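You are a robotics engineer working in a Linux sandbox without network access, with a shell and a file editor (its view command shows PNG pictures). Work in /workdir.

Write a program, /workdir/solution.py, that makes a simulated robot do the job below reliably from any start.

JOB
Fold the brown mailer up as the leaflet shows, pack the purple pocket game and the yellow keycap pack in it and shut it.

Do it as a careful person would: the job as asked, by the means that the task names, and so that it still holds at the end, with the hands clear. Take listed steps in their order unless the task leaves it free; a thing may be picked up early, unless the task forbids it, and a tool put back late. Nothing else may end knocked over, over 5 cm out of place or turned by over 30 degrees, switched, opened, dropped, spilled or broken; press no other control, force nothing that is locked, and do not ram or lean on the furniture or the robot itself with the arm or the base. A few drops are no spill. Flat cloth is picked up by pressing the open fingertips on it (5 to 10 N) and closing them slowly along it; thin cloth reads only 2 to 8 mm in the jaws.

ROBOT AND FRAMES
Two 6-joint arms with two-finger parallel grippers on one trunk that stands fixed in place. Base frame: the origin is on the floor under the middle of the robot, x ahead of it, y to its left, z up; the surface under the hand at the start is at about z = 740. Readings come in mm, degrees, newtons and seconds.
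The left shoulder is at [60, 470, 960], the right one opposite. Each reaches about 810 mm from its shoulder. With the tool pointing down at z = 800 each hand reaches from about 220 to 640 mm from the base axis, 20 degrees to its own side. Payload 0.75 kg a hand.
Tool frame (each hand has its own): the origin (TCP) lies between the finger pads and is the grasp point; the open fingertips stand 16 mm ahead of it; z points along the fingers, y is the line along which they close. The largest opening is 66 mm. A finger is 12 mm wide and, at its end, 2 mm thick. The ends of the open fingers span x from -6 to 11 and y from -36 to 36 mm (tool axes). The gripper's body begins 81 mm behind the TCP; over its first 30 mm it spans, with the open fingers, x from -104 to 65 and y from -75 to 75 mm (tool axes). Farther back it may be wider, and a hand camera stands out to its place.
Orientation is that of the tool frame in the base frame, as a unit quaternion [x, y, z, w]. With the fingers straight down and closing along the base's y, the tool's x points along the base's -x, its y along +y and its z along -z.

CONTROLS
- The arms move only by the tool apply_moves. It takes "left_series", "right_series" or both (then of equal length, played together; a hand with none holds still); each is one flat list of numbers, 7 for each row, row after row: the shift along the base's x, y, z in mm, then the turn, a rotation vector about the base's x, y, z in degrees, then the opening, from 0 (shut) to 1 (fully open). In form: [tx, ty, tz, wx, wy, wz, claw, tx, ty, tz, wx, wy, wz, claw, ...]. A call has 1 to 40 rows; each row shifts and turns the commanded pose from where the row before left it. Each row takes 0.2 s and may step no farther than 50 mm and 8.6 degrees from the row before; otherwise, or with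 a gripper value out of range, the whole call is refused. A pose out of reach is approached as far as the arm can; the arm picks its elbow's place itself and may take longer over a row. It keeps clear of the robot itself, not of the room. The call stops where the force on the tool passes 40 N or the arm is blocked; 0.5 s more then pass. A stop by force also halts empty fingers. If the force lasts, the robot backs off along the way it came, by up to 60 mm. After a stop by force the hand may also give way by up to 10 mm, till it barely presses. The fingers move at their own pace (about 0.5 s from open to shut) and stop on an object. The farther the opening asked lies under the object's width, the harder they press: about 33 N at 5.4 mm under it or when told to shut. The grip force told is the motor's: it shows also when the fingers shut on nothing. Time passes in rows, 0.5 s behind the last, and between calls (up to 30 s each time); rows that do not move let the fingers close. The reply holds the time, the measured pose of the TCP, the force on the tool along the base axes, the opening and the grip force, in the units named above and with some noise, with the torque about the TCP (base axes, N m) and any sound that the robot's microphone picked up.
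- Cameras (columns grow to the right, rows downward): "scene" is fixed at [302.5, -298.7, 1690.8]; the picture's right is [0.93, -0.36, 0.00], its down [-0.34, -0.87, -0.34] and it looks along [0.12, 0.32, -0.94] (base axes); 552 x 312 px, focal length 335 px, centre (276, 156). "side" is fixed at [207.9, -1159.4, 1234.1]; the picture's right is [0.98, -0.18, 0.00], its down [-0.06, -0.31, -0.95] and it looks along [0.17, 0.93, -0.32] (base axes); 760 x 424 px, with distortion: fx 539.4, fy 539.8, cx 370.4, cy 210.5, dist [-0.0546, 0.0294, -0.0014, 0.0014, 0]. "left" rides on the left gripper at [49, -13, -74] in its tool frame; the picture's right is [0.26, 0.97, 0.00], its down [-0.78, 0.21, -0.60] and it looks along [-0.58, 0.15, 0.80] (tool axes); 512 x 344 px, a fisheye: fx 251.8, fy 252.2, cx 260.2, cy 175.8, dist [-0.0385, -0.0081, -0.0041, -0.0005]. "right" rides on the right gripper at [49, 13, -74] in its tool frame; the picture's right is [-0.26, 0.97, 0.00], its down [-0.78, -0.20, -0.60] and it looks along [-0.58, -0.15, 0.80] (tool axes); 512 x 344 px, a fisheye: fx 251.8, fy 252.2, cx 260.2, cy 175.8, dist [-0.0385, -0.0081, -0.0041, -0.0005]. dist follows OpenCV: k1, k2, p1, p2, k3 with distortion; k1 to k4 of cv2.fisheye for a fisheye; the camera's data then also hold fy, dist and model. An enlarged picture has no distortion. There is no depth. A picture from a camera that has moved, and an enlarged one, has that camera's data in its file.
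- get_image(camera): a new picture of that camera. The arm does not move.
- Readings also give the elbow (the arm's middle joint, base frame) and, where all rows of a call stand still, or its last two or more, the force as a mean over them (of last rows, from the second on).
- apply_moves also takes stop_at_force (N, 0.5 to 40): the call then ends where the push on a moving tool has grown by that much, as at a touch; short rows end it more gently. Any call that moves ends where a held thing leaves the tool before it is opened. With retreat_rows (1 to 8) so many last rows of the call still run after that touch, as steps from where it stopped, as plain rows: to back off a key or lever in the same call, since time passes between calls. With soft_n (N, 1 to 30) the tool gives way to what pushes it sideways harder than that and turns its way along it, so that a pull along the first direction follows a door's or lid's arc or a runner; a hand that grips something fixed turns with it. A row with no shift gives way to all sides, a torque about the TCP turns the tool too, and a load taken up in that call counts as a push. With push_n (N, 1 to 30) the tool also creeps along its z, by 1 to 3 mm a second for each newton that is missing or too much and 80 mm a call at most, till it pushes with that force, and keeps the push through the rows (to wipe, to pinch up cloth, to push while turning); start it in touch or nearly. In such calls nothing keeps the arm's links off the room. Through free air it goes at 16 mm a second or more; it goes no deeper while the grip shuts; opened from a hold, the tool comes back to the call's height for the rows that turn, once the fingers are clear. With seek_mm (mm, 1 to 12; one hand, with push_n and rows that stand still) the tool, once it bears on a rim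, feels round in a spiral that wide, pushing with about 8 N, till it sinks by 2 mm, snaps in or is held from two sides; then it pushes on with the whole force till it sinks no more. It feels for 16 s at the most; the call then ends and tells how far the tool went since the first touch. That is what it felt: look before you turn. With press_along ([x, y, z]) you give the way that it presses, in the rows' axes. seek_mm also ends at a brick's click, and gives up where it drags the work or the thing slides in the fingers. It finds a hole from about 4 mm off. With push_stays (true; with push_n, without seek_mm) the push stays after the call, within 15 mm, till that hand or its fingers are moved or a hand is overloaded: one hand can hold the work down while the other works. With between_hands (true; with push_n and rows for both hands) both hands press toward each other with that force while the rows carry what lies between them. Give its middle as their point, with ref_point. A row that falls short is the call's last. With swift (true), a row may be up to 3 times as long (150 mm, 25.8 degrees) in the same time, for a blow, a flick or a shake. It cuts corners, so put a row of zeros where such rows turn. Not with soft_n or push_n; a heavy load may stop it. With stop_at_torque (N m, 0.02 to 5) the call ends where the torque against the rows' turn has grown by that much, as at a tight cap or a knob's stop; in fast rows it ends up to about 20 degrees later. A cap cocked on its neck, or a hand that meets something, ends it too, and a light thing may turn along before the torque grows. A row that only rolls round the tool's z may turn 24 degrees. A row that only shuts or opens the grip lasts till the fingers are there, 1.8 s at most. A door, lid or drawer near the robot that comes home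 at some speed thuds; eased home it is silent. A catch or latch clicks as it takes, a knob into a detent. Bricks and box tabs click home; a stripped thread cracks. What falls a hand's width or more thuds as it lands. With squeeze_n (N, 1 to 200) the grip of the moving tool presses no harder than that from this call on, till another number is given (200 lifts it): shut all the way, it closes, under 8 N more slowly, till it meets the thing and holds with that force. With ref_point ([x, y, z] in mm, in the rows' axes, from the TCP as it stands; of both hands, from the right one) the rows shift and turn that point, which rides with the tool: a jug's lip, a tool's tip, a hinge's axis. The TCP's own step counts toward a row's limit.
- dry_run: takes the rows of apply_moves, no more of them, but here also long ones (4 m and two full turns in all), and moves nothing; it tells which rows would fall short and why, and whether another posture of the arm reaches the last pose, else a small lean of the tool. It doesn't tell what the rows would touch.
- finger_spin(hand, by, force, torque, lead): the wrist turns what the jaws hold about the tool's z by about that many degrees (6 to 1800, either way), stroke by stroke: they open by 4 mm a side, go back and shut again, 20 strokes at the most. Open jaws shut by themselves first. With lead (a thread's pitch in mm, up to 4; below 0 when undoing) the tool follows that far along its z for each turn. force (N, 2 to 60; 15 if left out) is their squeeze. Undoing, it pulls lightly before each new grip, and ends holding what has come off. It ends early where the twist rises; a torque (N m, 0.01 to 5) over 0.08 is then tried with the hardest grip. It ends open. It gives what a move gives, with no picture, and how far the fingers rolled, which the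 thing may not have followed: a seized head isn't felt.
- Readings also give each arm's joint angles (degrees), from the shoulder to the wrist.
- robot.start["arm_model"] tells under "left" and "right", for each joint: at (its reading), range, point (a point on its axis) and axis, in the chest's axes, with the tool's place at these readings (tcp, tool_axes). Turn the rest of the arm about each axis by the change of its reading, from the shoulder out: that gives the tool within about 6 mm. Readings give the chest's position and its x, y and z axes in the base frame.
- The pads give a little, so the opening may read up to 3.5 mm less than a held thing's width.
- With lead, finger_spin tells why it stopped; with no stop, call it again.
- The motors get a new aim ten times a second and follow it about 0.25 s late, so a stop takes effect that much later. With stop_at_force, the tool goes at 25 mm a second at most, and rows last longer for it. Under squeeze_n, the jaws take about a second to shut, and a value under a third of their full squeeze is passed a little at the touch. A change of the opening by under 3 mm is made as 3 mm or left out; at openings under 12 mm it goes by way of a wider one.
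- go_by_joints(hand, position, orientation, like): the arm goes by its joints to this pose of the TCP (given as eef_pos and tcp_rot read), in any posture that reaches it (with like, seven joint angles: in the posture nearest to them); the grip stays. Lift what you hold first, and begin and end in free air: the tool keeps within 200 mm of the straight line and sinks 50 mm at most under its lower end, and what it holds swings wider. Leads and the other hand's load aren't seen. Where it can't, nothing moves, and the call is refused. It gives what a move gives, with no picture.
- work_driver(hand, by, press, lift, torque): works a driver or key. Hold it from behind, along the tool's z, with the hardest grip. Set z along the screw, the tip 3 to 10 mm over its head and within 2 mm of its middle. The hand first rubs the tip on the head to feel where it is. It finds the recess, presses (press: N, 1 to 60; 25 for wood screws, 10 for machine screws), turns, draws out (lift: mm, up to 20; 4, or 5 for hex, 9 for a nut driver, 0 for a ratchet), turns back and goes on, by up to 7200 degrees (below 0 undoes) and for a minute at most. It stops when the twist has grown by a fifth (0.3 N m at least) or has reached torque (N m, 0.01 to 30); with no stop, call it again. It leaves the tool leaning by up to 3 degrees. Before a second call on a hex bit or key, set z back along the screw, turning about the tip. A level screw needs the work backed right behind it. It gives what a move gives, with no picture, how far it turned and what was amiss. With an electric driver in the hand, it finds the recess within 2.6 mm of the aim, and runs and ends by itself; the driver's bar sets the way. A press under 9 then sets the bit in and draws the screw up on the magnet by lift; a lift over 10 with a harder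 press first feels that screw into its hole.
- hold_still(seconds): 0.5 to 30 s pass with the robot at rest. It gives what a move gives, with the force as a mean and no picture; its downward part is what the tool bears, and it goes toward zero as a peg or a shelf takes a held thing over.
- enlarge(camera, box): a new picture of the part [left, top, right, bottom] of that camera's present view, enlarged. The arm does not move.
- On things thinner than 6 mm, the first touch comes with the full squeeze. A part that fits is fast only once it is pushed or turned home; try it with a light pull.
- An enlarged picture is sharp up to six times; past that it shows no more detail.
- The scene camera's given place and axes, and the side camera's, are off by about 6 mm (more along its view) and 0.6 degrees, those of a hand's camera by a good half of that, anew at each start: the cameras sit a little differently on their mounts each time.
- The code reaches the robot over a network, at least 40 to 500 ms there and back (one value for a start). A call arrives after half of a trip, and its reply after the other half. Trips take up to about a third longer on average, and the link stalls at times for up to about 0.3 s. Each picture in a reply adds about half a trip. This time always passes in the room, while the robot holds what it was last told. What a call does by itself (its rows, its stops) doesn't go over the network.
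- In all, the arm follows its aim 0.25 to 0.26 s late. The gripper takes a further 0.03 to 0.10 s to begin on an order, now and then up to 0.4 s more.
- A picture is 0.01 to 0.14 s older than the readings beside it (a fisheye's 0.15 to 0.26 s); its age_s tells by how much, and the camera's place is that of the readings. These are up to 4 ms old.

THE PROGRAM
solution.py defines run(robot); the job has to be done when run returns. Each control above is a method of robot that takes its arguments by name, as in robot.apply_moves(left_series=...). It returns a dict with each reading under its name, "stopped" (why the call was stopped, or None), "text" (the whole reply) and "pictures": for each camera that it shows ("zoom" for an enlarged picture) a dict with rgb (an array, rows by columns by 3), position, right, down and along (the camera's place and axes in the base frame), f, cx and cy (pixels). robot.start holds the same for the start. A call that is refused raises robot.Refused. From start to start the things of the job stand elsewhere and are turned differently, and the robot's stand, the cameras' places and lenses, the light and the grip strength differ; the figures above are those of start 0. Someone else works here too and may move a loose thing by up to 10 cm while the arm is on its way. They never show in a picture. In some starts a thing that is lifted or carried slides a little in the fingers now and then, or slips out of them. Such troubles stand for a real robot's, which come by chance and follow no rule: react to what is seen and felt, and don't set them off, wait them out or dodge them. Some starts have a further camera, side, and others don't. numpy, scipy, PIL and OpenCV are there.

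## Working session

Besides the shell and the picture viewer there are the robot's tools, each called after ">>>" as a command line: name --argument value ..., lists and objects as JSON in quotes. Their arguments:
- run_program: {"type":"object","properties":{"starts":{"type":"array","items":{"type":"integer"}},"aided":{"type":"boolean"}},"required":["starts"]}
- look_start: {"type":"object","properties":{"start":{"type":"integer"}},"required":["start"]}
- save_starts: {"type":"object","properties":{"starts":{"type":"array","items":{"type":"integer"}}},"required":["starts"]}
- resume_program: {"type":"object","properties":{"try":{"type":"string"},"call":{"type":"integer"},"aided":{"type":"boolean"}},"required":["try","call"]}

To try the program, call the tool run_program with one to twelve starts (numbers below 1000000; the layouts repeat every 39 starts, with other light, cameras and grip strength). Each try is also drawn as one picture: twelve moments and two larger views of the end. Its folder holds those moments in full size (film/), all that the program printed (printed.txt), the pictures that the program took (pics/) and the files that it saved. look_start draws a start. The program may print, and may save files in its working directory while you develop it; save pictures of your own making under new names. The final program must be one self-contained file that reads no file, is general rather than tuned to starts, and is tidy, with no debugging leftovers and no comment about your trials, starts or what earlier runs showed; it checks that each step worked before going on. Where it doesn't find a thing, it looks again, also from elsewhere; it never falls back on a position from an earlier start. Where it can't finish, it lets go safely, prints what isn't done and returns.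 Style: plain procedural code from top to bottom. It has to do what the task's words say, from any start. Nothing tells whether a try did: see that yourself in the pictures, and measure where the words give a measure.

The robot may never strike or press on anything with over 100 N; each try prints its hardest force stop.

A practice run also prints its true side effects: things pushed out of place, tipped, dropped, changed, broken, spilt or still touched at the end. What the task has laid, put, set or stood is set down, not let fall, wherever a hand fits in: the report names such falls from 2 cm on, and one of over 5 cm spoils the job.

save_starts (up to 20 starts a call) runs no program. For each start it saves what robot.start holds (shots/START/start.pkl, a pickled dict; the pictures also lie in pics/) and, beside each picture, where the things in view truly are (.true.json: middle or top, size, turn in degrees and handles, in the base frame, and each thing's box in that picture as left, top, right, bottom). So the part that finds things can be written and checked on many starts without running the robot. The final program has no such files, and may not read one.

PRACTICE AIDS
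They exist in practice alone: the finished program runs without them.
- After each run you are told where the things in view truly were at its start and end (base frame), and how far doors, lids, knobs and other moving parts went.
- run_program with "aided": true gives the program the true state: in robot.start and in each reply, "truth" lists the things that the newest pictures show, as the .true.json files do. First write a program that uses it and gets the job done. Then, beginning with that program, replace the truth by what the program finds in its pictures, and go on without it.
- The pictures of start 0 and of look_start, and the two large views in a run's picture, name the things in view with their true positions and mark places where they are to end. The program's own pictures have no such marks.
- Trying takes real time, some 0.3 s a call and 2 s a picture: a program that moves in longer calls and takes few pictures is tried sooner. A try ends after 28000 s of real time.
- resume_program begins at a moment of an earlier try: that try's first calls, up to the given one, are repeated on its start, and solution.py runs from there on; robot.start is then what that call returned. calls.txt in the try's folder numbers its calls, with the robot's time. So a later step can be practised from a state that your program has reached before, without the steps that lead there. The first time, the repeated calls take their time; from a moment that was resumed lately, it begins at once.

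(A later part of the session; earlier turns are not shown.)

```bash
cd /workdir/dev; cat p3*.py p4*.py
```

```text
# ---------------------------------------------------------------- the arms
# A hand's pose is that of its fingertips. A "chain" is an arm as the robot takes it to be, an "arm" is as calibrated.

JOINTS = [0, 1, 3, 4, 5, 6]
FRICTION = np.array([0.17, 1.0, 0.38, 0.17, 0.2, 0.21])     # degrees by which a joint trails its aim
STIFFNESS = np.array([43, 265, 227, 78, 37, 10.4])          # N m per radian
TIP = frame((0, 0, 16))
DOWN = np.diag([-1.0, 1.0, -1.0])
WIDEST = 66.0
BODY = np.array([(x, side * y, -back) for side in (-1, 1)           # corners of the hand's body, from the fingertips
                 for x, y, back in ((-130, 22, 160), (-130, 22, 115), (-18, 74, 95), (18, 74, 95), (65, 23, 86))])


def new_state(robot):
    """All that the program knows: about the arms, the cameras, the mailer and the packs."""
    start = robot.start
    state = {"robot": robot, "reply": start, "lenses": start["pictures"], "folds": {}, "packs": {}, "sights": [],
             "holder": None, "clicks": 0, "mount": {name: np.zeros(6) for name in start["pictures"]},
             "chain": {}, "arm": {}, "errors": {}, "weight": {}, "command": {}, "doubt": {}, "last": {}}
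    chest = frame(start["chest position"], np.array(start["chest axes"]).T)
    for hand in HANDS:
        model = start["arm_model"][hand]
        axes = np.array(model["axis"])[JOINTS]
        state["chain"][hand] = {
            "at": np.array(model["at"])[JOINTS], "range": np.array(model["range"])[JOINTS],
            "points": carry(chest, np.array(model["point"])[JOINTS]),
            "axes": axes / np.linalg.norm(axes, axis=1, keepdims=True) @ chest[:3, :3].T,
            "tip": chest @ frame(model["tcp"], squared_up(model["tool_axes"])) @ TIP}
        state["arm"][hand], state["errors"][hand], state["weight"][hand] = state["chain"][hand], np.zeros(12), 1.0
        guess_command(state, hand)
    return state


def corrected(chain, errors):
    """The chain with offsets on its six joints and with its shoulder shifted and tilted."""
    shoulder = frame(chain["points"][1])
    shift = shoulder @ twist(errors[6:]) @ inverse(shoulder)
    return {**chain, "at": chain["at"] - errors[:6], "points": carry(shift, chain["points"]),
            "axes": chain["axes"] @ shift[:3, :3].T, "tip": shift @ chain["tip"]}


def forward(chain, angles):
    """Pose of the fingertips, its change per radian of each joint, and the places of the joints."""
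    pose, points, axes = np.eye(4), [], []
    for point, axis, angle in zip(chain["points"], chain["axes"], angles - chain["at"]):
        points.append(pose[:3, :3] @ point + pose[:3, 3])
        axes.append(pose[:3, :3] @ axis)
        pose = pose @ hinge(point, axis, angle)
    pose = pose @ chain["tip"]
    axes, points = np.array(axes), np.array(points)
    return pose, np.vstack([np.cross(axes, pose[:3, 3] - points).T, axes.T]), points


def sag(chain, angles):
    """Degrees by which the arm's weight pulls each joint off its aim."""
    pose, jacobian, points = forward(chain, angles)
    levers = np.tile(27.0 * pose[:3, 2], (6, 1))
    levers[:2] += 1.02 * (points[2] - points[:2])
    levers[:3] += 0.8 * (points[4] - points[:3])
    return np.degrees((jacobian[3:].T * np.cross(levers, [0, 0, -9.81e-3])).sum(1) / STIFFNESS)


def solve_joints(chain, goal, angles):
    """Joint angles for a pose; out of reach the hand leans rather than fall short."""
    weights = np.array([1, 1, 1, 60, 60, 60.0])
    low, high = chain["range"][:, 0] + 4, chain["range"][:, 1] - 4
    low[2] = 26
    angles = np.clip(angles, low, high)
    for _ in range(25):
        pose, jacobian, _ = forward(chain, angles)
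        miss = weights * np.r_[goal[:3, 3] - pose[:3, 3], cv2.Rodrigues(goal[:3, :3] @ pose[:3, :3].T)[0][:, 0]]
        slope = jacobian * weights[:, None]
        for _ in range(2):
            step = np.degrees(np.linalg.solve(slope.T @ slope + 4.0 * np.eye(6), slope.T @ miss))
            slope[:, ((angles <= low) & (step < 0)) | ((angles >= high) & (step > 0))] = 0
        angles = np.clip(angles + step * min(1, 15 / (np.abs(step).max() + 1e-9)), low, high)
        if np.abs(step).max() < 0.01:
            break
    return angles


def posture(chain, goal):
    """The joint angles for a pose, with the wrist bent the usual way."""
    guess = np.array([45.0, 40, 100, 0, 55, 0])
    for _ in range(3):
        points = forward(chain, guess)[2]
        wrist = np.linalg.norm(forward(chain, guess)[0][:3, 3] - points[4])
        miss = goal[:3, 3] - wrist * goal[:3, 2] - points[4]
        axes = forward(chain, guess)[1][3:, :3].T
        guess[:3] += np.clip(np.degrees(np.linalg.lstsq(np.cross(axes, points[4] - points[:3]).T, miss, rcond=0.02)[0]), -25, 25)
    tries = [np.r_[guess[:3], forearm, bend, roll] for forearm in range(-60, 151, 30) for bend in (30, 70)
             for roll in range(-160, 161, 40)]
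    return solve_joints(chain, goal, max(tries, key=lambda q: (forward(chain, q)[0][:3, :3] * goal[:3, :3]).sum()))


def awkwardness(state, hand, pose):
    """How far a pose is out of reach or brings the hand's body too near the robot's stand."""
    reached = forward(state["arm"][hand], posture(state["arm"][hand], pose))[0]
    body = carry(pose, BODY)
    inside = np.minimum(STAND_FRONT + 15 - body[:, 0], STAND_TOP + 15 - body[:, 2])
    return np.linalg.norm((reached - pose)[:3] * (60, 60, 60, 1)) + max(inside.max(), 0)


def read_joints(state, hand):
    return np.array(state["reply"][hand + "_joint angles"], float)[JOINTS]


def width(state, hand):
    return state["reply"][hand + "_width"]


def hand_pose(state, hand):
    """Where the fingertips truly are."""
    return forward(state["arm"][hand], read_joints(state, hand))[0]


def guess_command(state, hand):
    """Takes the commanded pose, which no reading tells, to be the one that holds the arm where it is."""
    chain, angles = state["chain"][hand], read_joints(state, hand)
    state["command"][hand] = forward(chain, angles - state["weight"][hand] * sag(chain, angles))[0] @ inverse(TIP)
    state["doubt"][hand] = np.diag(np.array([4, 4, 5, 0.7, 0.7, 0.7, 0.15]) ** 2)
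    state["last"][hand] = None


def learn_command(state, hand, expected, trusted):
    """Kalman step for the commanded pose and the arm's weight, from where a free move has ended."""
    chain, angles = state["chain"][hand], read_joints(state, hand)
    pose, jacobian, _ = forward(chain, angles)
    effect = np.zeros((6, 6))
    effect[:3, :3] = np.eye(3)
    effect[3:, 3:] = np.radians(pose[:3, :3])
    effect[:3, 3:] = np.cross(effect[3:, 3:].T, pose[:3, :3] @ TIP[:3, 3]).T
    slope = np.column_stack([np.degrees(np.linalg.pinv(jacobian) @ effect), sag(chain, angles)])
    noise = np.array([0.12, 0.14, 0.14, 0.2, 0.2, 0.2]) * np.where(trusted, 1, 20)
    noise[[3, 5]] /= max(abs(np.sin(np.radians(angles[4]))), 0.01)
    doubt = state["doubt"][hand] + np.diag(np.array([0.1, 0.1, 0.1, 0.02, 0.02, 0.02, 0]) ** 2)
    spread = slope @ doubt @ slope.T + np.diag(noise ** 2)
    miss = angles - expected
    surprise = miss @ np.linalg.solve(spread, miss) / 15
    gain = doubt @ slope.T @ np.linalg.inv(spread + max(surprise - 1, 0) * np.diag(noise ** 2))
    change, command = gain @ miss, state["command"][hand]
    state["doubt"][hand] = (np.eye(7) - gain @ slope) @ doubt
    state["command"][hand] = frame(command[:3, 3] + change[:3], command[:3, :3] @ turn(change[3:6]))
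    state["weight"][hand] += change[6]


def between(start, goal, count):
    spin = turn_vector(goal[:3, :3] @ start[:3, :3].T)
    return [frame(start[:3, 3] + (goal[:3, 3] - start[:3, 3]) * k / count, turn(spin * k / count) @ start[:3, :3])
            for k in range(1, count + 1)]


def rows_needed(start, goal, step):
    spin = np.linalg.norm(turn_vector(goal[:3, :3] @ start[:3, :3].T))
    return int(max(1, np.ceil(np.linalg.norm(goal[:3, 3] - start[:3, 3]) / step), np.ceil(spin / min(7, step / 2 + 1))))


def by_joints(chain, first, last, step):
    """A straight way for the fingertips on which the wrist turns evenly from one posture to the other."""
    start, goal = forward(chain, first)[0][:3, 3], forward(chain, last)[0][:3, 3]
    count = int(max(np.abs(last - first).max() / 7, np.linalg.norm(goal - start) / step)) + 1
    return [frame(start + (goal - start) * part, forward(chain, first + (last - first) * part)[0][:3, :3])
            for part in np.arange(1, count) / count]


def row(pose, opening=0.0, force=(0, 0, 0)):
    """A fingertip pose with the opening and the force that the tips are to put on what they touch."""
    return pose, float(opening), np.array(force, float)


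def plan_aims(state, hand, path):
    """Joint aims for the rows: each leads its joint by its friction, its weight and the force wanted."""
    chain, arm, angles = state["chain"][hand], state["arm"][hand], read_joints(state, hand)
    lead, aims = np.zeros(6), []
    for pose, _, force in path:
        wanted = solve_joints(arm, pose, angles)
        lead = np.clip(lead + 6 * (wanted - angles), -FRICTION, FRICTION)
        angles = wanted
        load = np.degrees(forward(arm, angles)[1][:3].T @ force / 1000 / STIFFNESS)
        rest = angles + load - state["weight"][hand] * sag(chain, angles)
        aims.append(rest + lead)
    return aims + [aims[-1], aims[-1], rest], angles, np.abs(lead) > 0.99 * FRICTION


def play(state, paths, touching, options):
    """Sends the paths to the arms; returns how many of their rows were done."""
    count = len(next(iter(paths.values())))
    plans = {hand: plan_aims(state, hand, path) for hand, path in paths.items()}
    tools = {hand: [state["command"][hand]] + [forward(state["chain"][hand], aim)[0] @ inverse(TIP) for aim in plan[0]]
             for hand, plan in plans.items()}
    rows, source = {hand: [] for hand in paths}, []
    for k in range(count + 3):
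        moves = {hand: np.r_[tool[k + 1][:3, 3] - tool[k][:3, 3],
                             turn_vector(tool[k + 1][:3, :3] @ tool[k][:3, :3].T)] for hand, tool in tools.items()}
        parts = int(max(max(np.linalg.norm(m[:3]) / 48, np.linalg.norm(m[3:]) / 8.3) for m in moves.values())) + 1
        source += [min(k, count - 1)] * parts
        for hand, step in moves.items():
            rows[hand] += [[*(step / parts), np.clip(paths[hand][source[-1]][1] / WIDEST, 0, 1)]] * parts
    for first in range(0, len(source), 40):
        series = {hand + "_series": np.ravel(rows[hand][first:first + 40]).tolist() for hand in rows}
        state["reply"] = state["robot"].apply_moves(**series, **options)
        state["clicks"] += str(state["reply"].get("heard")).count("click")
        stopped = state["reply"]["stopped"]
        if stopped:
            number = re.search(r"row (\d+)", stopped)
            done = source[min(first + int(number.group(1)) - 1 if number else first, len(source) - 1)]
            for hand in HANDS:
                guess_command(state, hand)
            return done
    for hand, (_, wanted, moved) in plans.items():
        state["command"][hand] = tools[hand][-1]
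        state["last"][hand] = paths[hand][-1]
        if hand not in touching and not paths[hand][-1][2].any():
            learn_command(state, hand, wanted, moved)
    return count


def follow(state, paths, touching=(), carrying=False, **options):
    """Plays rows for one hand or both; a hand in touching may be held up by what it touches."""
    for _ in range(4):
        count = max(len(path) for path in paths.values())
        paths = {hand: list(path) + [path[-1]] * (count - len(path)) for hand, path in paths.items()}
        resting = {hand: [last] for hand, last in state["last"].items() if last and hand not in paths}
        done = play(state, paths, touching, options)
        if done == count:
            return True
        if carrying or "left the tool" not in state["reply"]["stopped"]:
            break
        paths, touching = {**resting, **{hand: path[done:] for hand, path in paths.items()}}, HANDS
    return False


def route(state, hand, stops, step):
    """Rows from where the hand was last sent through the stops, step mm apart."""
    chain = state["arm"][hand]
    pose, _, force = state["last"][hand] or row(hand_pose(state, hand))
    angles = solve_joints(chain, pose, read_joints(state, hand))
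    path = []
    for goal, goal_opening, goal_force in stops:
        poses = between(pose, goal, rows_needed(pose, goal, step))
        if len(poses) > 2 and not np.allclose(pose[:3, :3], goal[:3, :3], atol=0.1):
            first, angles = angles, posture(chain, goal)
            if np.abs(angles - first)[3:].max() > 60:
                poses = by_joints(chain, first, angles, step) + [goal]
        else:
            angles = solve_joints(chain, goal, angles)
        for k, between_pose in enumerate(poses, 1):
            path.append((between_pose, goal_opening, force + (goal_force - force) * k / len(poses)))
        pose, force = goal, goal_force
    return path


def move(state, step=30, touching=(), **stops):
    return follow(state, {hand: route(state, hand, way, step) for hand, way in stops.items()}, touching)


def rest(state, seconds):
    state["reply"] = state["robot"].hold_still(seconds=seconds)


def lean(hand, outward=0.0, away=0.0, roll=0.0):
    """Tool axes: rolled, then leaning away from the robot and out to the hand's own side."""
    return rx(-SIDE[hand] * outward) @ ry(away) @ rz(SIDE[hand] * roll) @ DOWN


# ---------------------------------------------------------------- calibration
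# A sight is a camera's pose as measured from the flat blank. Many sights give the joints' offsets,
# the cameras' errors on their mounts and the blank's place.

SIGHT_POSES = [(270, 140, 880, 20, -25, -15), (410, 290, 860, 55, -10, 165), (340, 140, 900, 50, -15, 60),
               (320, 220, 850, -5, -10, -75), (350, 330, 860, 60, 25, -45), (400, 140, 860, 0, 0, 170)]
ARM_DOUBT = np.array([1.2, 0.7, 0.7, 2.5, 2.5, 3.5, 6, 6, 0.7, 0.25, 0.25, 0.01])
LYING = np.array([30, 30, 0.3, 0.1, 0.1, 10])       # how a thing on the table may lie off its expected pose
IN_JAWS = np.array([6, 1, 3, 1, 5, 1.0])            # and a pack between the fingers


def mount_doubt(name):
    return np.array([3, 3, 7, 0.35, 0.35, 0.35] if name in HANDS else [7, 7, 15, 0.6, 0.6, 0.6])


def camera_doubt(name):
    """How far a calibrated camera may still be off in one picture."""
    return np.repeat([0.8, 0.12] if name in HANDS else [0.4, 0.03], 3)


def true_camera(state, name, picture, angles):
    camera = camera_frame(picture) @ twist(state["mount"][name])
    if name not in HANDS:
        return camera
    return forward(state["arm"][name], angles)[0] @ inverse(forward(state["chain"][name], angles)[0]) @ camera


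def take_view(state, name, around=None):
    """A new picture; that of a fixed camera is enlarged around the given point."""
    robot, picture = state["robot"], None
    if name not in HANDS and around is not None:
        lens = state["lenses"][name]
        local = carry(inverse(camera_frame(lens)), around)
        size = np.array(lens["rgb"].shape[1::-1])
        half = np.minimum(290 * lens["f"] / np.linalg.norm(local), size / 2 - 1)
        middle = np.clip(pixels(lens, local), half, size - half)
        box = [int(edge) for edge in (*(middle - half), *(middle + half))]
        picture = robot.enlarge(camera=name, box=box)["pictures"]["zoom"]
    picture = picture or robot.get_image(camera=name)["pictures"][name]
    angles = read_joints(state, name) if name in HANDS else None
    view = make_view(picture, true_camera(state, name, picture, angles))
    return {**view, "name": name, "angles": angles, "doubt": camera_doubt(name)}


def fixed_cameras(state):
    return [name for name in state["lenses"] if name not in HANDS]


def take_views(state, hands):
    middle = carry(on_table(state["place"]), (60, 0, 30))
    return [take_view(state, name, middle) for name in fixed_cameras(state) + list(hands)]


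def measure_sight(view, place, rough):
    """The camera's pose in the blank's frame, with the weights of its six numbers; None if the blank isn't seen."""
    reaches, doubt = (6, 4, 3, 2, 2), 6 * camera_doubt("left")
    if rough:
        place = search_mailer({}, [view], place, (72, 72), place[2] + np.arange(-12, 13, 3))
        reaches, doubt = (24, 16, 10) + reaches, np.repeat([15, 4], 3)
    fitted = fit_outline(MAILER, [{**view, "doubt": doubt}], on_table(place), {}, np.full(6, 0.01), {}, reaches)
    if fitted["hits"] < 70:
        return None
    spread = (fitted["spread"][6:, 6:] + np.diag(camera_doubt(view["name"]) ** 2) / 2) / 3
    return {"name": view["name"], "picture": view["picture"], "angles": view["angles"],
            "camera": inverse(fitted["pose"]) @ fitted["cameras"][0],
            "weights": np.linalg.inv(np.linalg.cholesky(spread))}


def adjust(state, groups):
    """Fits offsets, mounts and one place of the blank for each group of sights; returns the sights that agree."""
    names = list(state["mount"])
    prior = np.concatenate([ARM_DOUBT] * 2 + [mount_doubt(name) for name in names])

    def misses(x):
        state["errors"] = dict(zip(HANDS, x[:24].reshape(2, 12)))
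        state["arm"] = {hand: corrected(state["chain"][hand], state["errors"][hand]) for hand in HANDS}
        state["mount"] = dict(zip(names, x[24:len(prior)].reshape(-1, 6)))
        found = []
        for (_, sights), place in zip(groups, x[len(prior):].reshape(-1, 3)):
            for sight in sights:
                camera = true_camera(state, sight["name"], sight["picture"], sight["angles"])
                error = inverse(on_table(place) @ sight["camera"]) @ camera
                found.append(sight["weights"] @ np.r_[error[:3, 3], turn_vector(error[:3, :3])])
        return np.array(found).reshape(-1, 6)

    x = np.concatenate([*state["errors"].values(), *state["mount"].values(), *(place for place, _ in groups)])
    for tolerance in (50, 12, 6):
        trust = 1 / np.hypot(1, np.linalg.norm(misses(x), axis=1, keepdims=True) / tolerance) ** 2
        x = least_squares(lambda y: np.r_[(misses(y) * trust).ravel(), y[:len(prior)] / prior], x, max_nfev=4).x
    sizes = np.linalg.norm(misses(x), axis=1)
    state["place"] = x[-3:]
    state["sizes"] = sizes  # DEV
    return [sight for sight, size in zip(sum((sights for _, sights in groups), []), sizes) if size < 10]


def learn_from(state, views, rough):
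    """Adds the views' sights of the flat blank to the calibration; tells whether enough of them agree."""
    for searching in [True] * rough + [False]:
        sights = [measure_sight(view, state["place"], searching) for view in views]
        groups = state["sights"] + [(state["place"], [sight for sight in sights if sight])]
        if not groups[-1][1]:
            return False
        agreed = adjust(state, groups)
        for view in views:
            view["camera"] = true_camera(state, view["name"], view["picture"], view["angles"])
    if any(sum(sight["name"] == hand for sight in agreed) < len(SIGHT_POSES) - 1 for hand in HANDS):
        return False
    state["sights"] = groups[:-1] + [(state["place"], groups[-1][1])]
    return True


def calibrate(state):
    """Finds the blank and shows it to all cameras, to those of the hands from several sides; returns the views."""
    for _ in range(3):
        views = []
        for k, (x, y, z, *angles) in enumerate(SIGHT_POSES):
            move(state, **{hand: [row(frame((x, SIDE[hand] * y, z), lean(hand, *angles)), WIDEST)] for hand in HANDS})
            views += [take_view(state, hand) for hand in HANDS]
            if k == 4:
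                state["place"] = search_mailer({}, views, np.array([320, 0]), (160, 260), range(-60, 61, 4))
                views += take_views(state, ())
        if learn_from(state, views, True):
            return views
    raise Stuck("the flat mailer was not found")


# ---------------------------------------------------------------- looking

def fit_mailer(views, place, folds, choices):
    """The mailer's best fit to the views among the choices of folds, and that choice."""
    def score(where, choice):
        return agreement(views, on_table(where), {**folds, **choice})

    for _ in range(2):
        choice = max(choices, key=lambda some: score(place, some))
        found = search_mailer({**folds, **choice}, views, place, (120, 120), place[2] + np.arange(-32, 33, 4))
        if score(found, choice) <= score(place, choice):
            break
        place = found
    fits = []
    for choice in choices:
        loose = {name: 8.0 if name in choice else 3.0 for name in {**folds, **choice}}
        fitted = fit_outline(MAILER, views, on_table(place), {**folds, **choice}, LYING, loose, (10, 6, 4, 3, 2, 2))
        seen = [{**view, "camera": camera} for view, camera in zip(views, fitted["cameras"])]
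        fits.append((agreement(seen, fitted["pose"], fitted["folds"]) - 100 * bool(fits), fitted, choice))
    fit_mailer.fits = fits  # DEV
    return max(fits, key=lambda fit: fit[0])[1:]


def stand_by(state, *hands, x=335):
    """Takes hands out to their sides, where their cameras see the mailer."""
    poses = {hand: frame((x, SIDE[hand] * 260, TABLE + 170), lean(hand, 15, 0, -75)) for hand in hands}
    move(state, **{hand: [row(pose, WIDEST)] for hand, pose in poses.items()})


def look(state, hands, choices=({},)):
    """Updates the mailer's place and folds; choices are the folds that a move may have left, the likeliest first."""
    free = [hand for hand in hands if width(state, hand) > WIDEST - 3]
    for elsewhere in (None, 400, 290):
        if elsewhere and free:
            stand_by(state, *free, x=elsewhere)
        fitted, choice = fit_mailer(take_views(state, hands), state["place"], state["folds"], choices)
        state["fitted"] = fitted  # DEV
        if fitted["hits"] > 130:
            state["place"] = place_of(fitted["pose"])
            state["folds"].update({name: fitted["folds"][name] for name in choice})
            return
    raise Stuck("the mailer was lost from sight")


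def hidden(view, things):
    """Mask of the given (shape, place, folds) in the view, with a margin."""
    masks = [silhouette(view, view["camera"], shape, placed(shape, on_table(place), folds)) for shape, place, folds in things]
    return cv2.dilate(np.max(masks, axis=0), np.ones((5, 5))) > 0


def known_things(state, but=None):
    packs = [(PACKS[name], place, {}) for name, place in state["packs"].items() if name != but]
    return [(MAILER, state["place"], state["folds"])] + packs


def find_pack(state, name, views, near=None):
    """Updates a pack's place from the views, searching the whole work area or only near a place."""
    shape = PACKS[name]
    if shape["colour"] == "yellow":
        views = [{**view, "yellow": np.where(hidden(view, known_things(state, name)), np.float32(-0.4), view["yellow"])}
                 for view in views]
    centre, slack = (np.array([400, 0]), (220, 520)) if near is None else (near, (140, 140))
    score, place = search_pack(shape, views, centre, slack)
    fitted = fit_outline(shape, views, on_table(place), {}, LYING, {}, (12, 8, 5, 3, 2, 2))
    state["dev"] = score, fitted["hits"], np.sqrt(np.diag(fitted["spread"])[[0, 1, 5]])  # DEV
    if score < 0.48 or fitted["hits"] < 30:
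        return False
    state["packs"][name] = place_of(fitted["pose"])
    return True


def held_pack(state, hand, name, grip):
    """The hand's pose in the frame of the pack that it holds, which may have slid from the given grip."""
    view = take_view(state, hand)
    view["yellow"][hidden(view, known_things(state)[:1])] = 0
    pose = hand_pose(state, hand)
    fitted = fit_outline(PACKS[name], [view], pose @ inverse(grip), {}, IN_JAWS, {}, (24, 16, 10, 6, 4, 3, 2))
    state["dev"] = fitted, view  # DEV
    return inverse(fitted["pose"]) @ pose if fitted["hits"] > 20 else grip


def survey(state, views):
    """Finds the packs, the table's near edge and the spots where the table is not free."""
    for name in PACKS:
        if not find_pack(state, name, views):
            raise Stuck("the " + name + " was not found")
    clear = 0
    for view in views:
        if view["name"] in HANDS:
            shade = np.where(hidden(view, known_things(state)), -1, np.clip(np.maximum(view["yellow"], view["purple"]), -1, 1))
            clear = clear - top_view(view, shade.astype(np.float32), (450, 0), (300, 520), TABLE)
    blocked = cv2.morphologyEx((clear < 0.3).astype(np.uint8), cv2.MORPH_OPEN, np.ones((3, 3)))
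    state["edge"] = 150 + CELL * np.argmax(blocked.mean(axis=1) < 0.3)
    spots = np.argwhere(blocked) * CELL + (150, -520)
    state["blocked"] = spots[spots[:, 0] > state["edge"] + 20]


def work_place(state, hands, behind, ahead):
    """The nearest place for the mailer that leaves the hands so much room toward the robot and away from it."""
    x, y = state["blocked"].T
    near = (x > 440) & np.any([np.abs(SIDE[hand] * y - 90) < 140 for hand in hands], axis=0)
    low, high = max(STAND_FRONT + behind, state["edge"] + 125), min(x[near].min(initial=999) - ahead, 410)
    return np.array([np.clip(state["place"][0], low, high) if low < high else (low + high) / 2, 0, 0])


def room_ahead(state, y, yaw):
    """The farthest x at which the flat blank keeps clear of what stands behind it."""
    rim = carry(on_table((0, y, yaw)), np.vstack([panel["rim"][::2] for panel in PANELS.values()]))
    far = state["blocked"][state["blocked"][:, 0] > 440]
    gaps = np.where(np.abs(far[:, 1:] - rim[:, 1]) < 12, far[:, :1] - rim[:, 0], 999)
    return gaps.min(initial=999) - 14
```

```bash
cd /workdir/dev; cat p5*.py p7*.py
```

```text
# ---------------------------------------------------------------- moves in the mailer frame

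# Ways to pin the mailer with two fingertips: (u, v, z), lean, opening, push inward and down, height of hovering.
HOLDS = {"ear": ((78, 98, 2), (25, 0, -90), 40, (0, 15), 30),
         "side": ((2, 134, 2), (33, 0, 90), 60, (0, 24), 25),
         "floor": ((-4, 97, 3.5), (-2.5, -8, 180), 60, (0, 22), 70),
         "rim": ((-26, 66, 62.5), (52, 0, 90), 38, (3, 24), 20),
         "edge": ((-27, 77, 62.6), (38, 0, 90), 34, (0, 27), 20)}
WEDGE = np.array([(x * (6 + 0.31 * back) + 1, y * (1.5 + 0.43 * back), -back)      # points on the shut fingers
                  for back in range(0, 44, 2) for x in (-1, 0, 1) for y in (-1, 0, 1)])


class Blocked(Exception):
    """A move that was stopped, or a grip that missed."""


def at(state, pose, opening=0.0, force=(0, 0, 0)):
    """A row whose pose and force are given in the mailer frame."""
    mailer = on_table(state["place"])
    return row(mailer @ pose, opening, mailer[:3, :3] @ np.asarray(force, float))


def finger_at(point, rotation, opening, toward):
    """Pose that puts one fingertip on the point; the other finger lies toward the given direction."""
    side = np.sign(rotation[:, 1] @ np.asarray(toward, float))
    return frame(np.asarray(point, float) + side * rotation[:, 1] * opening / 2, rotation)


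def on_panel(folds, name, point):
    """Where a point of the flat blank gets to."""
    return carry(panel_frames(folds)[name], point)


def against(folds, name, spot, rotation, clear=0.0):
    """Pose of the shut fingers that just touch a panel's outer face, with their tips over the spot."""
    panel, outline = panel_frames(folds)[name], PANELS[name]["outline"].astype(np.float32)
    local = WEDGE @ (panel[:3, :3].T @ rotation).T + (*spot, 0)
    depth = max(point[2] for point in local if cv2.pointPolygonTest(outline, tuple(point[:2]), True) > -1)
    return frame(carry(panel, (*spot, -depth - clear)), rotation)


def travel(state, hand, *stops, step=30):
    if not move(state, step, **{hand: stops}):
        raise Blocked()


def work(state, hand, path, **options):
    """Plays rows in which the hand touches something."""
    if not follow(state, {hand: path}, HANDS, **options):
        raise Blocked()


def steer(state, hand, path, rows=6, most=50):
    """Follows a path against a load, making up after every few rows for how far the soft arm has given way."""
    trim = np.zeros(3)
    for first in range(0, len(path), rows):
        part = path[first:first + rows]
        work(state, hand, [(shifted(pose, trim), opening, force) for pose, opening, force in part])
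        miss = (part[-1][0] - hand_pose(state, hand))[:3, 3]
        if abs(miss[2]) > most:
            raise Blocked()
        trim = np.clip(trim + 0.7 * miss, -12, 12)


def back_off(state, hand):
    """Opens the jaws a little and draws the fingers out along their length, then up."""
    pose, opening = hand_pose(state, hand), min(width(state, hand) + 14, WIDEST)
    drawn = [pose @ frame((0, 0, -back)) for back in (0, 0, 0, 6, 20, 45, 70)]
    path = drawn + [shifted(drawn[-1], (0, 0, up)) for up in (25, 50)]
    follow(state, {hand: [row(pose, opening) for pose in path]}, HANDS, squeeze_n=200)


def press_down(state, hand, pose, opening, force):
    """Sets the fingertips down from above the pose and presses there."""
    path = route(state, hand, [at(state, shifted(pose, (0, 0, 8)), opening)], 8)
    path += [at(state, shifted(pose, (0, 0, up)), opening) for up in (5, 2.5, 0)]
    work(state, hand, path + [at(state, pose, opening, np.array(force) * part) for part in (0.3, 0.65, 1)])


def hold_pose(hand, kind):
    (u, v, z), angles, opening, (inward, down), _ = HOLDS[kind]
    return frame((u, SIDE[hand] * v, z), lean(hand, *angles)), opening, (0, -SIDE[hand] * inward, -down)


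def release(state):
    """Lifts the hand that holds the mailer, if one does, and takes it aside."""
    if state["holder"]:
        (hand, kind), state["holder"] = state["holder"], None
        pose, opening, _ = state["last"][hand] or row(hand_pose(state, hand), width(state, hand))
        way = np.array([0, 0, 0.5]) - 0.6 * pose[:3, 2]
        path = [shifted(pose, way * part * (HOLDS[kind][4] + 15)) for part in (0, 0.1, 0.3, 0.6, 1)]
        path += [shifted(path[-1], (0, SIDE[hand] * out, out / 2)) for out in (30, 60)]
        follow(state, {hand: [row(pose, opening) for pose in path]}, HANDS)
        stand_by(state, hand)


def holding(state, hand, kind):
    """Whether this hand's fingertips still press on their spot."""
    miss = inverse(on_table(state["place"])) @ hand_pose(state, hand) - hold_pose(hand, kind)[0]
    return state["holder"] == (hand, kind) and state["last"][hand] and np.linalg.norm(miss[:2, 3]) < 7


def hold(state, hand, kind):
    """Pins the mailer with this hand, unless it still does so."""
    pose, opening, force = hold_pose(hand, kind)
    hover = shifted(pose, (0, 0, HOLDS[kind][4]))
    for _ in range(4):
        if holding(state, hand, kind):
            return
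        release(state)
        before = state["place"]
        travel(state, hand, at(state, shifted(hover, (0, SIDE[hand] * 50, 60)), opening), at(state, hover, opening))
        state["holder"] = (hand, kind)
        look(state, [OTHER[hand]])
        if np.abs(state["place"] - before).max() < 8:
            press_down(state, hand, pose, opening, force)
            look(state, [OTHER[hand]])
    if not holding(state, hand, kind):
        raise Blocked()


def slide(state, goal, also=None):
    """Slides the mailer to the goal under the holder's fingertips; the other hand may ride along in a pose."""
    hand, start = state["holder"][0], state["place"]
    grip, opening, force = hold_pose(*state["holder"])
    grip[:2, 3] = (inverse(on_table(start)) @ hand_pose(state, hand))[:2, 3]
    reach = np.linalg.norm(goal[:2] - start[:2]) + 2.5 * abs(goal[2] - start[2])
    paths = {hand: [at(state, grip, opening, (0, 0, -8))]}
    for place in steps(start, goal, count=int(reach / 7) + 2):
        if not state["folds"].get("back"):
            place[0] = min(place[0], room_ahead(state, *place[1:]))
        state["place"] = place
        pose = on_table(place) @ grip
        way = pose[:3, 3] - paths[hand][-1][0][:3, 3]
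        paths[hand].append(row(pose, opening, 2.8 * way / (np.linalg.norm(way) + 1e-6) + (0, 0, -8)))
        if also is not None:
            paths.setdefault(OTHER[hand], []).append(at(state, also))
    paths[hand] += [at(state, grip, opening, np.array(force) * part) for part in (0.4, 0.7, 1)]
    if not follow(state, paths, HANDS):
        raise Blocked()


def bring_to(state, hand, kind, goal):
    """Slides the mailer until it lies near the goal, aiming beyond that once it has fallen short."""
    beyond = 0
    for _ in range(4):
        if (np.abs(state["place"] - goal) < (8, 20, 4.5)).all():
            return
        try:
            hold(state, hand, kind)
            slide(state, goal + beyond)
        except Blocked:
            release(state)
        look(state, [OTHER[hand]])
        beyond = 0.7 * np.clip(goal - state["place"], (-10, -10, -4), (10, 10, 4))
    if (np.abs(state["place"] - goal) > (25, 30, 10)).any():
        raise Stuck("the mailer could not be slid into place")


def make_room(state, hand, behind, ahead):
    """Has the other hand slide the mailer to where this one can work on it."""
    bring_to(state, OTHER[hand], "side", work_place(state, [hand], behind, ahead))


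def folded(state, wanted):
    return all(low <= state["folds"].get(name, 0) <= high for name, (low, high) in wanted.items())


def do_step(state, hand, kind, action, wanted, choices):
    """Acts with one hand while the other holds, and looks, until the creases are within their wanted ranges."""
    name = next(iter(wanted))
    for _ in range(4):
        if folded(state, wanted):
            return
        try:
            if kind:
                hold(state, OTHER[hand], kind)
            action(state, hand, name)
        except Blocked:
            back_off(state, hand)
        stand_by(state, hand, x=state["place"][0] + 45 if "front ear" in name else 335)
        look(state, [hand], choices)
    if not folded(state, wanted):
        raise Stuck("the " + name + " panel would not fold")


def angles_of(name, *angles):
    return [{name: angle} for angle in angles]


# ---------------------------------------------------------------- the packs

def pack_grip(hand):
    """The hand in a pack's frame; it leans so as to keep its camera off the raised lid."""
    return frame((0, 0, 5), lean(hand, 0, -14, 180))


def grip_place(state, hand, place):
    """Of the two ways round to take a pack, the one that the wrist reaches best and that clears the robot's stand."""
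    def cost(turned):
        pose = on_table(turned) @ pack_grip(hand)
        return abs(posture(state["arm"][hand], pose)[5] + 60) + 20 * awkwardness(state, hand, pose)

    return min((place + (0, 0, half) for half in (0, 180)), key=cost)


def pick(state, name):
    """Takes a pack off the table by its long sides; returns the hand."""
    for _ in range(5):
        place = state["packs"][name]
        hand = "left" if place[1] > 0 else "right"
        grip = on_table(grip_place(state, hand, place)) @ pack_grip(hand)
        try:
            travel(state, hand, row(shifted(grip, (0, 0, 130)), WIDEST), row(shifted(grip, (0, 0, 60)), WIDEST))
            views = [take_view(state, hand)] + [take_view(state, camera, grip[:3, 3]) for camera in fixed_cameras(state)]
            if not find_pack(state, name, views, place):
                look_for(state, hand, name)
                continue
            shift = state["packs"][name] - place
            if np.linalg.norm(shift[:2]) > 15 or abs((shift[2] + 90) % 180 - 90) > 20:
                continue
            grip = min((on_table(state["packs"][name] + (0, 0, half)) @ pack_grip(hand) for half in (0, 180)),
                       key=lambda pose: np.abs(pose - grip)[:3, :3].max())
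            travel(state, hand, row(shifted(grip, (0, 0, 30)), WIDEST), row(grip, WIDEST), step=8)
            work(state, hand, [row(grip)] * 4, squeeze_n=20)
            work(state, hand, [row(shifted(grip, (0, 0, up))) for up in (3, 9, 16)])
            if holds_pack(state, hand, name):
                return hand
        except Blocked:
            pass
        back_off(state, hand)
    raise Stuck("the " + name + " could not be picked up")


def holds_pack(state, hand, name):
    return -5 < width(state, hand) - PACKS[name]["width"] < 3


def look_for(state, hand, name):
    """Looks for a pack all over the table, from several poses."""
    views = []
    for x, y, z, *angles in SIGHT_POSES[1::3]:
        move(state, **{hand: [row(frame((x, SIDE[hand] * y, z + 80), lean(hand, *angles)), WIDEST)]})
        views.append(take_view(state, hand))
    stand_by(state, hand)
    views += [take_view(state, camera) for camera in state["lenses"]]
    if not find_pack(state, name, views):
        raise Stuck("the " + name + " was not found")


def carry_pack(state, hand, name, grip, poses, step):
    """Carries a pack through poses of its own frame; tells whether it is still held."""
    path = route(state, hand, [row(pose @ grip) for pose in poses], step)
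    return follow(state, {hand: path}, HANDS, carrying=True) and holds_pack(state, hand, name)


def let_go(state, hand, name, rises):
    pose, opening = state["last"][hand][0], min(PACKS[name]["width"] + 10, WIDEST)
    follow(state, {hand: [row(shifted(pose, (0, 0, up)), opening) for up in (1, 1, 1) + rises]}, HANDS, squeeze_n=200)


def set_aside(state, name):
    """Moves a pack out of the way of the folding, if it lies in it."""
    for _ in range(4):
        if abs(state["packs"][name][1]) > 375:
            return
        hand = pick(state, name)
        spots = [np.array([x, SIDE[hand] * 425.0, 0]) for x in (380, 340, 420, 460)]
        spot = min(spots, key=lambda place: (np.abs(state["blocked"] - place[:2]) < (70, 55)).all(axis=1).sum())
        if all(carry_pack(state, hand, name, pack_grip(hand), [shifted(on_table(spot), (0, 0, up))], step)
               for up, step in ((16, 20), (-1, 5))):
            let_go(state, hand, name, (8, 25, 50, 80))
            state["packs"][name] = spot
            stand_by(state, hand)
        else:
            back_off(state, hand)
            look_for(state, hand, name)
    raise Stuck("the " + name + " could not be moved aside")


def lower_into_box(state, hand, name, u, z):
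    """Carries a pack over the side wall and down to its place; tells whether it got there."""
    box, grip, s = on_table(state["place"]), pack_grip(hand), SIDE[hand]
    if not carry_pack(state, hand, name, grip, [box @ frame((0, s * v, up)) for v, up in ((250, 18), (160, 74))], 25):
        return False
    grip = held_pack(state, hand, name, grip)
    down = [box @ frame(point) for point in ((0, 0, z + 4), (u, 0, z + 2), (u, 0, z - 1))]
    return (carry_pack(state, hand, name, grip, [box @ frame((0, 0, 74))], 25)
            and carry_pack(state, hand, name, grip, down, 8)
            and (hand_pose(state, hand) - down[-1] @ grip)[2, 3] < 9)


def pack_in(state, name, u, z):
    """Lays a pack in the box, that far behind its middle and that high."""
    for _ in range(4):
        hand = pick(state, name)
        look(state, [OTHER[hand]])
        if lower_into_box(state, hand, name, u, z):
            let_go(state, hand, name, (8, 20, 45, 75, 95))
            del state["packs"][name]
            move(state, **{hand: [at(state, frame((-30, SIDE[hand] * 200, 115)) @ pack_grip(hand), WIDEST)]})
            stand_by(state, hand)
            return
        back_off(state, hand)
        look_for(state, hand, name)
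    raise Stuck("the " + name + " could not be packed")


# ---------------------------------------------------------------- the job

def clear_table(state):
    survey(state, calibrate(state))
    stand_by(state, *HANDS)
    for name in PACKS:
        set_aside(state, name)


def lay_out(state):
    """Slides the blank nearly square to the robot, clear of the leaflet, and picks the hand that is to raise the lid."""
    def flat_place(side):
        y, yaw = SIDE[side] * 65.0, SIDE[side] * 8.0
        return np.array([min(max(300, state["edge"] + 65), room_ahead(state, y, yaw)), y, yaw])

    def effort(side):
        return sum(awkwardness(state, side, on_table(place) @ hold_pose(side, "ear")[0])
                   for place in (state["place"], flat_place(state["lead"]))) - 0.01 * SIDE[side] * state["place"][1]

    state["lead"] = max(HANDS, key=lambda side: flat_place(side)[0] + 0.02 * SIDE[side] * state["place"][1])
    bring_to(state, min(HANDS, key=effort), "ear", flat_place(state["lead"]))
    release(state)
    views = take_views(state, HANDS)
    move(state, **{side: [row(frame((330, SIDE[side] * 170, 850), lean(side, 25, -10, 0)), WIDEST)] for side in HANDS})
    learn_from(state, views + [take_view(state, side) for side in HANDS], False)
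    stand_by(state, *HANDS)


def raise_back(state):
    choices = angles_of("back", 78, 15, 30, 45, 60) + [{"back": 0, state["lead"] + " wing": wing} for wing in (0, 14)]
    do_step(state, state["lead"], "side", swing_back, {"back": (60, 100)}, choices)


def set_walls(state):
    hand = state["lead"]
    make_room(state, hand, 205, 110)
    lift_edge(state, hand, "side", "front")
    make_room(state, hand, 110, 170)
    do_step(state, hand, "side", press_back, {"back": (84, 100)}, angles_of("back", 87, 78))
    make_room(state, hand, 205, 90)
    do_step(state, hand, "side", press_front, {"front": (83, 100)}, angles_of("front", 86, 0, 13, 30, 50, 70))


def fold_ears(state):
    for hand in (state["lead"], OTHER[state["lead"]]):
        for ear, behind, ahead in ((hand + " front ear", 195, 90), (hand + " back ear", 110, 170)):
            make_room(state, hand, behind, ahead)
            do_step(state, hand, "side", fold_in, {ear: (70, 115)}, angles_of(ear, 92, -10, 10))
    bring_to(state, state["lead"], "side", work_place(state, HANDS, 180, 148))


def fold_side(state, hand):
    """Rolls one side up until its tabs click home, and presses its top flat."""
    standing, choices = {hand + " outer": (84, 96), hand + " inner": (75, 115)}, side_choices(hand)
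    state["clicks"] = 0
    for _ in range(6):
        try:
            hold(state, OTHER[hand], "floor")
            (pinch_again if folded(state, standing) else roll_side)(state, hand)
        except Blocked:
            back_off(state, hand)
        stand_by(state, hand)
        if state["clicks"]:
            state["folds"].update(choices[0])
            break
        look(state, [hand], choices)
    if not folded(state, standing):
        raise Stuck("the " + hand + " side would not lock")
    hold(state, hand, "rim")
    release(state)


def fold_sides(state):
    for hand in (OTHER[state["lead"]], state["lead"]):
        fold_side(state, hand)
    state["folds"].update({"front": 89, "back": 89})


def pack_both(state):
    pack_in(state, "pocket game", 3, 3)
    pack_in(state, "keycap pack", 6, 20)


def fold_lid(state):
    do_step(state, "left", "rim", fold_flap, {"flap": (55, 90)}, angles_of("flap", 68, 0, 20, 45))
    for hand in HANDS:
        wing = hand + " wing"
        do_step(state, hand, "rim", fold_in, {wing: (75, 110)}, [{wing: angle, "lid": 3} for angle in (87, 0, 25, 50)])


def close(state):
    choices = [{"lid": lid, "flap": flap} for lid, flap in
               ((91, 88), (79, 94), (68, 103), (0, 70), (20, 70), (38, 70), (52, 70), (62, 70), (72, 15))]
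    choices += [{"lid": 66, "flap": 95, hand + " wing": 0} for hand in HANDS]
    do_step(state, "right", None, shut_lid, {"lid": (83, 100), "flap": (80, 100)}, choices)


JOB = [("making room", clear_table), ("laying the mailer out", lay_out), ("raising the back wall", raise_back),
       ("setting both walls upright", set_walls), ("folding the ears", fold_ears), ("folding the sides", fold_sides),
       ("packing", pack_both), ("folding the flap and the wings", fold_lid), ("shutting the lid", close)]


def let_all_go(state):
    """Frees whatever the hands hold or pin, and takes them clear."""
    for hand in HANDS:
        if not (state["holder"] and state["holder"][0] == hand) and hand_pose(state, hand)[2, 3] < TABLE + 160:
            back_off(state, hand)
    release(state)
    stand_by(state, *HANDS)


def run(robot):
    state = new_state(robot)
    for number, (_, step) in enumerate(JOB):
        try:
            step(state)
        except (Stuck, Blocked, robot.Refused) as trouble:
            print("Stopped:", trouble)
            print("Not done:", ", ".join(name for name, _ in JOB[number:]))
            let_all_go(state)
            return
```

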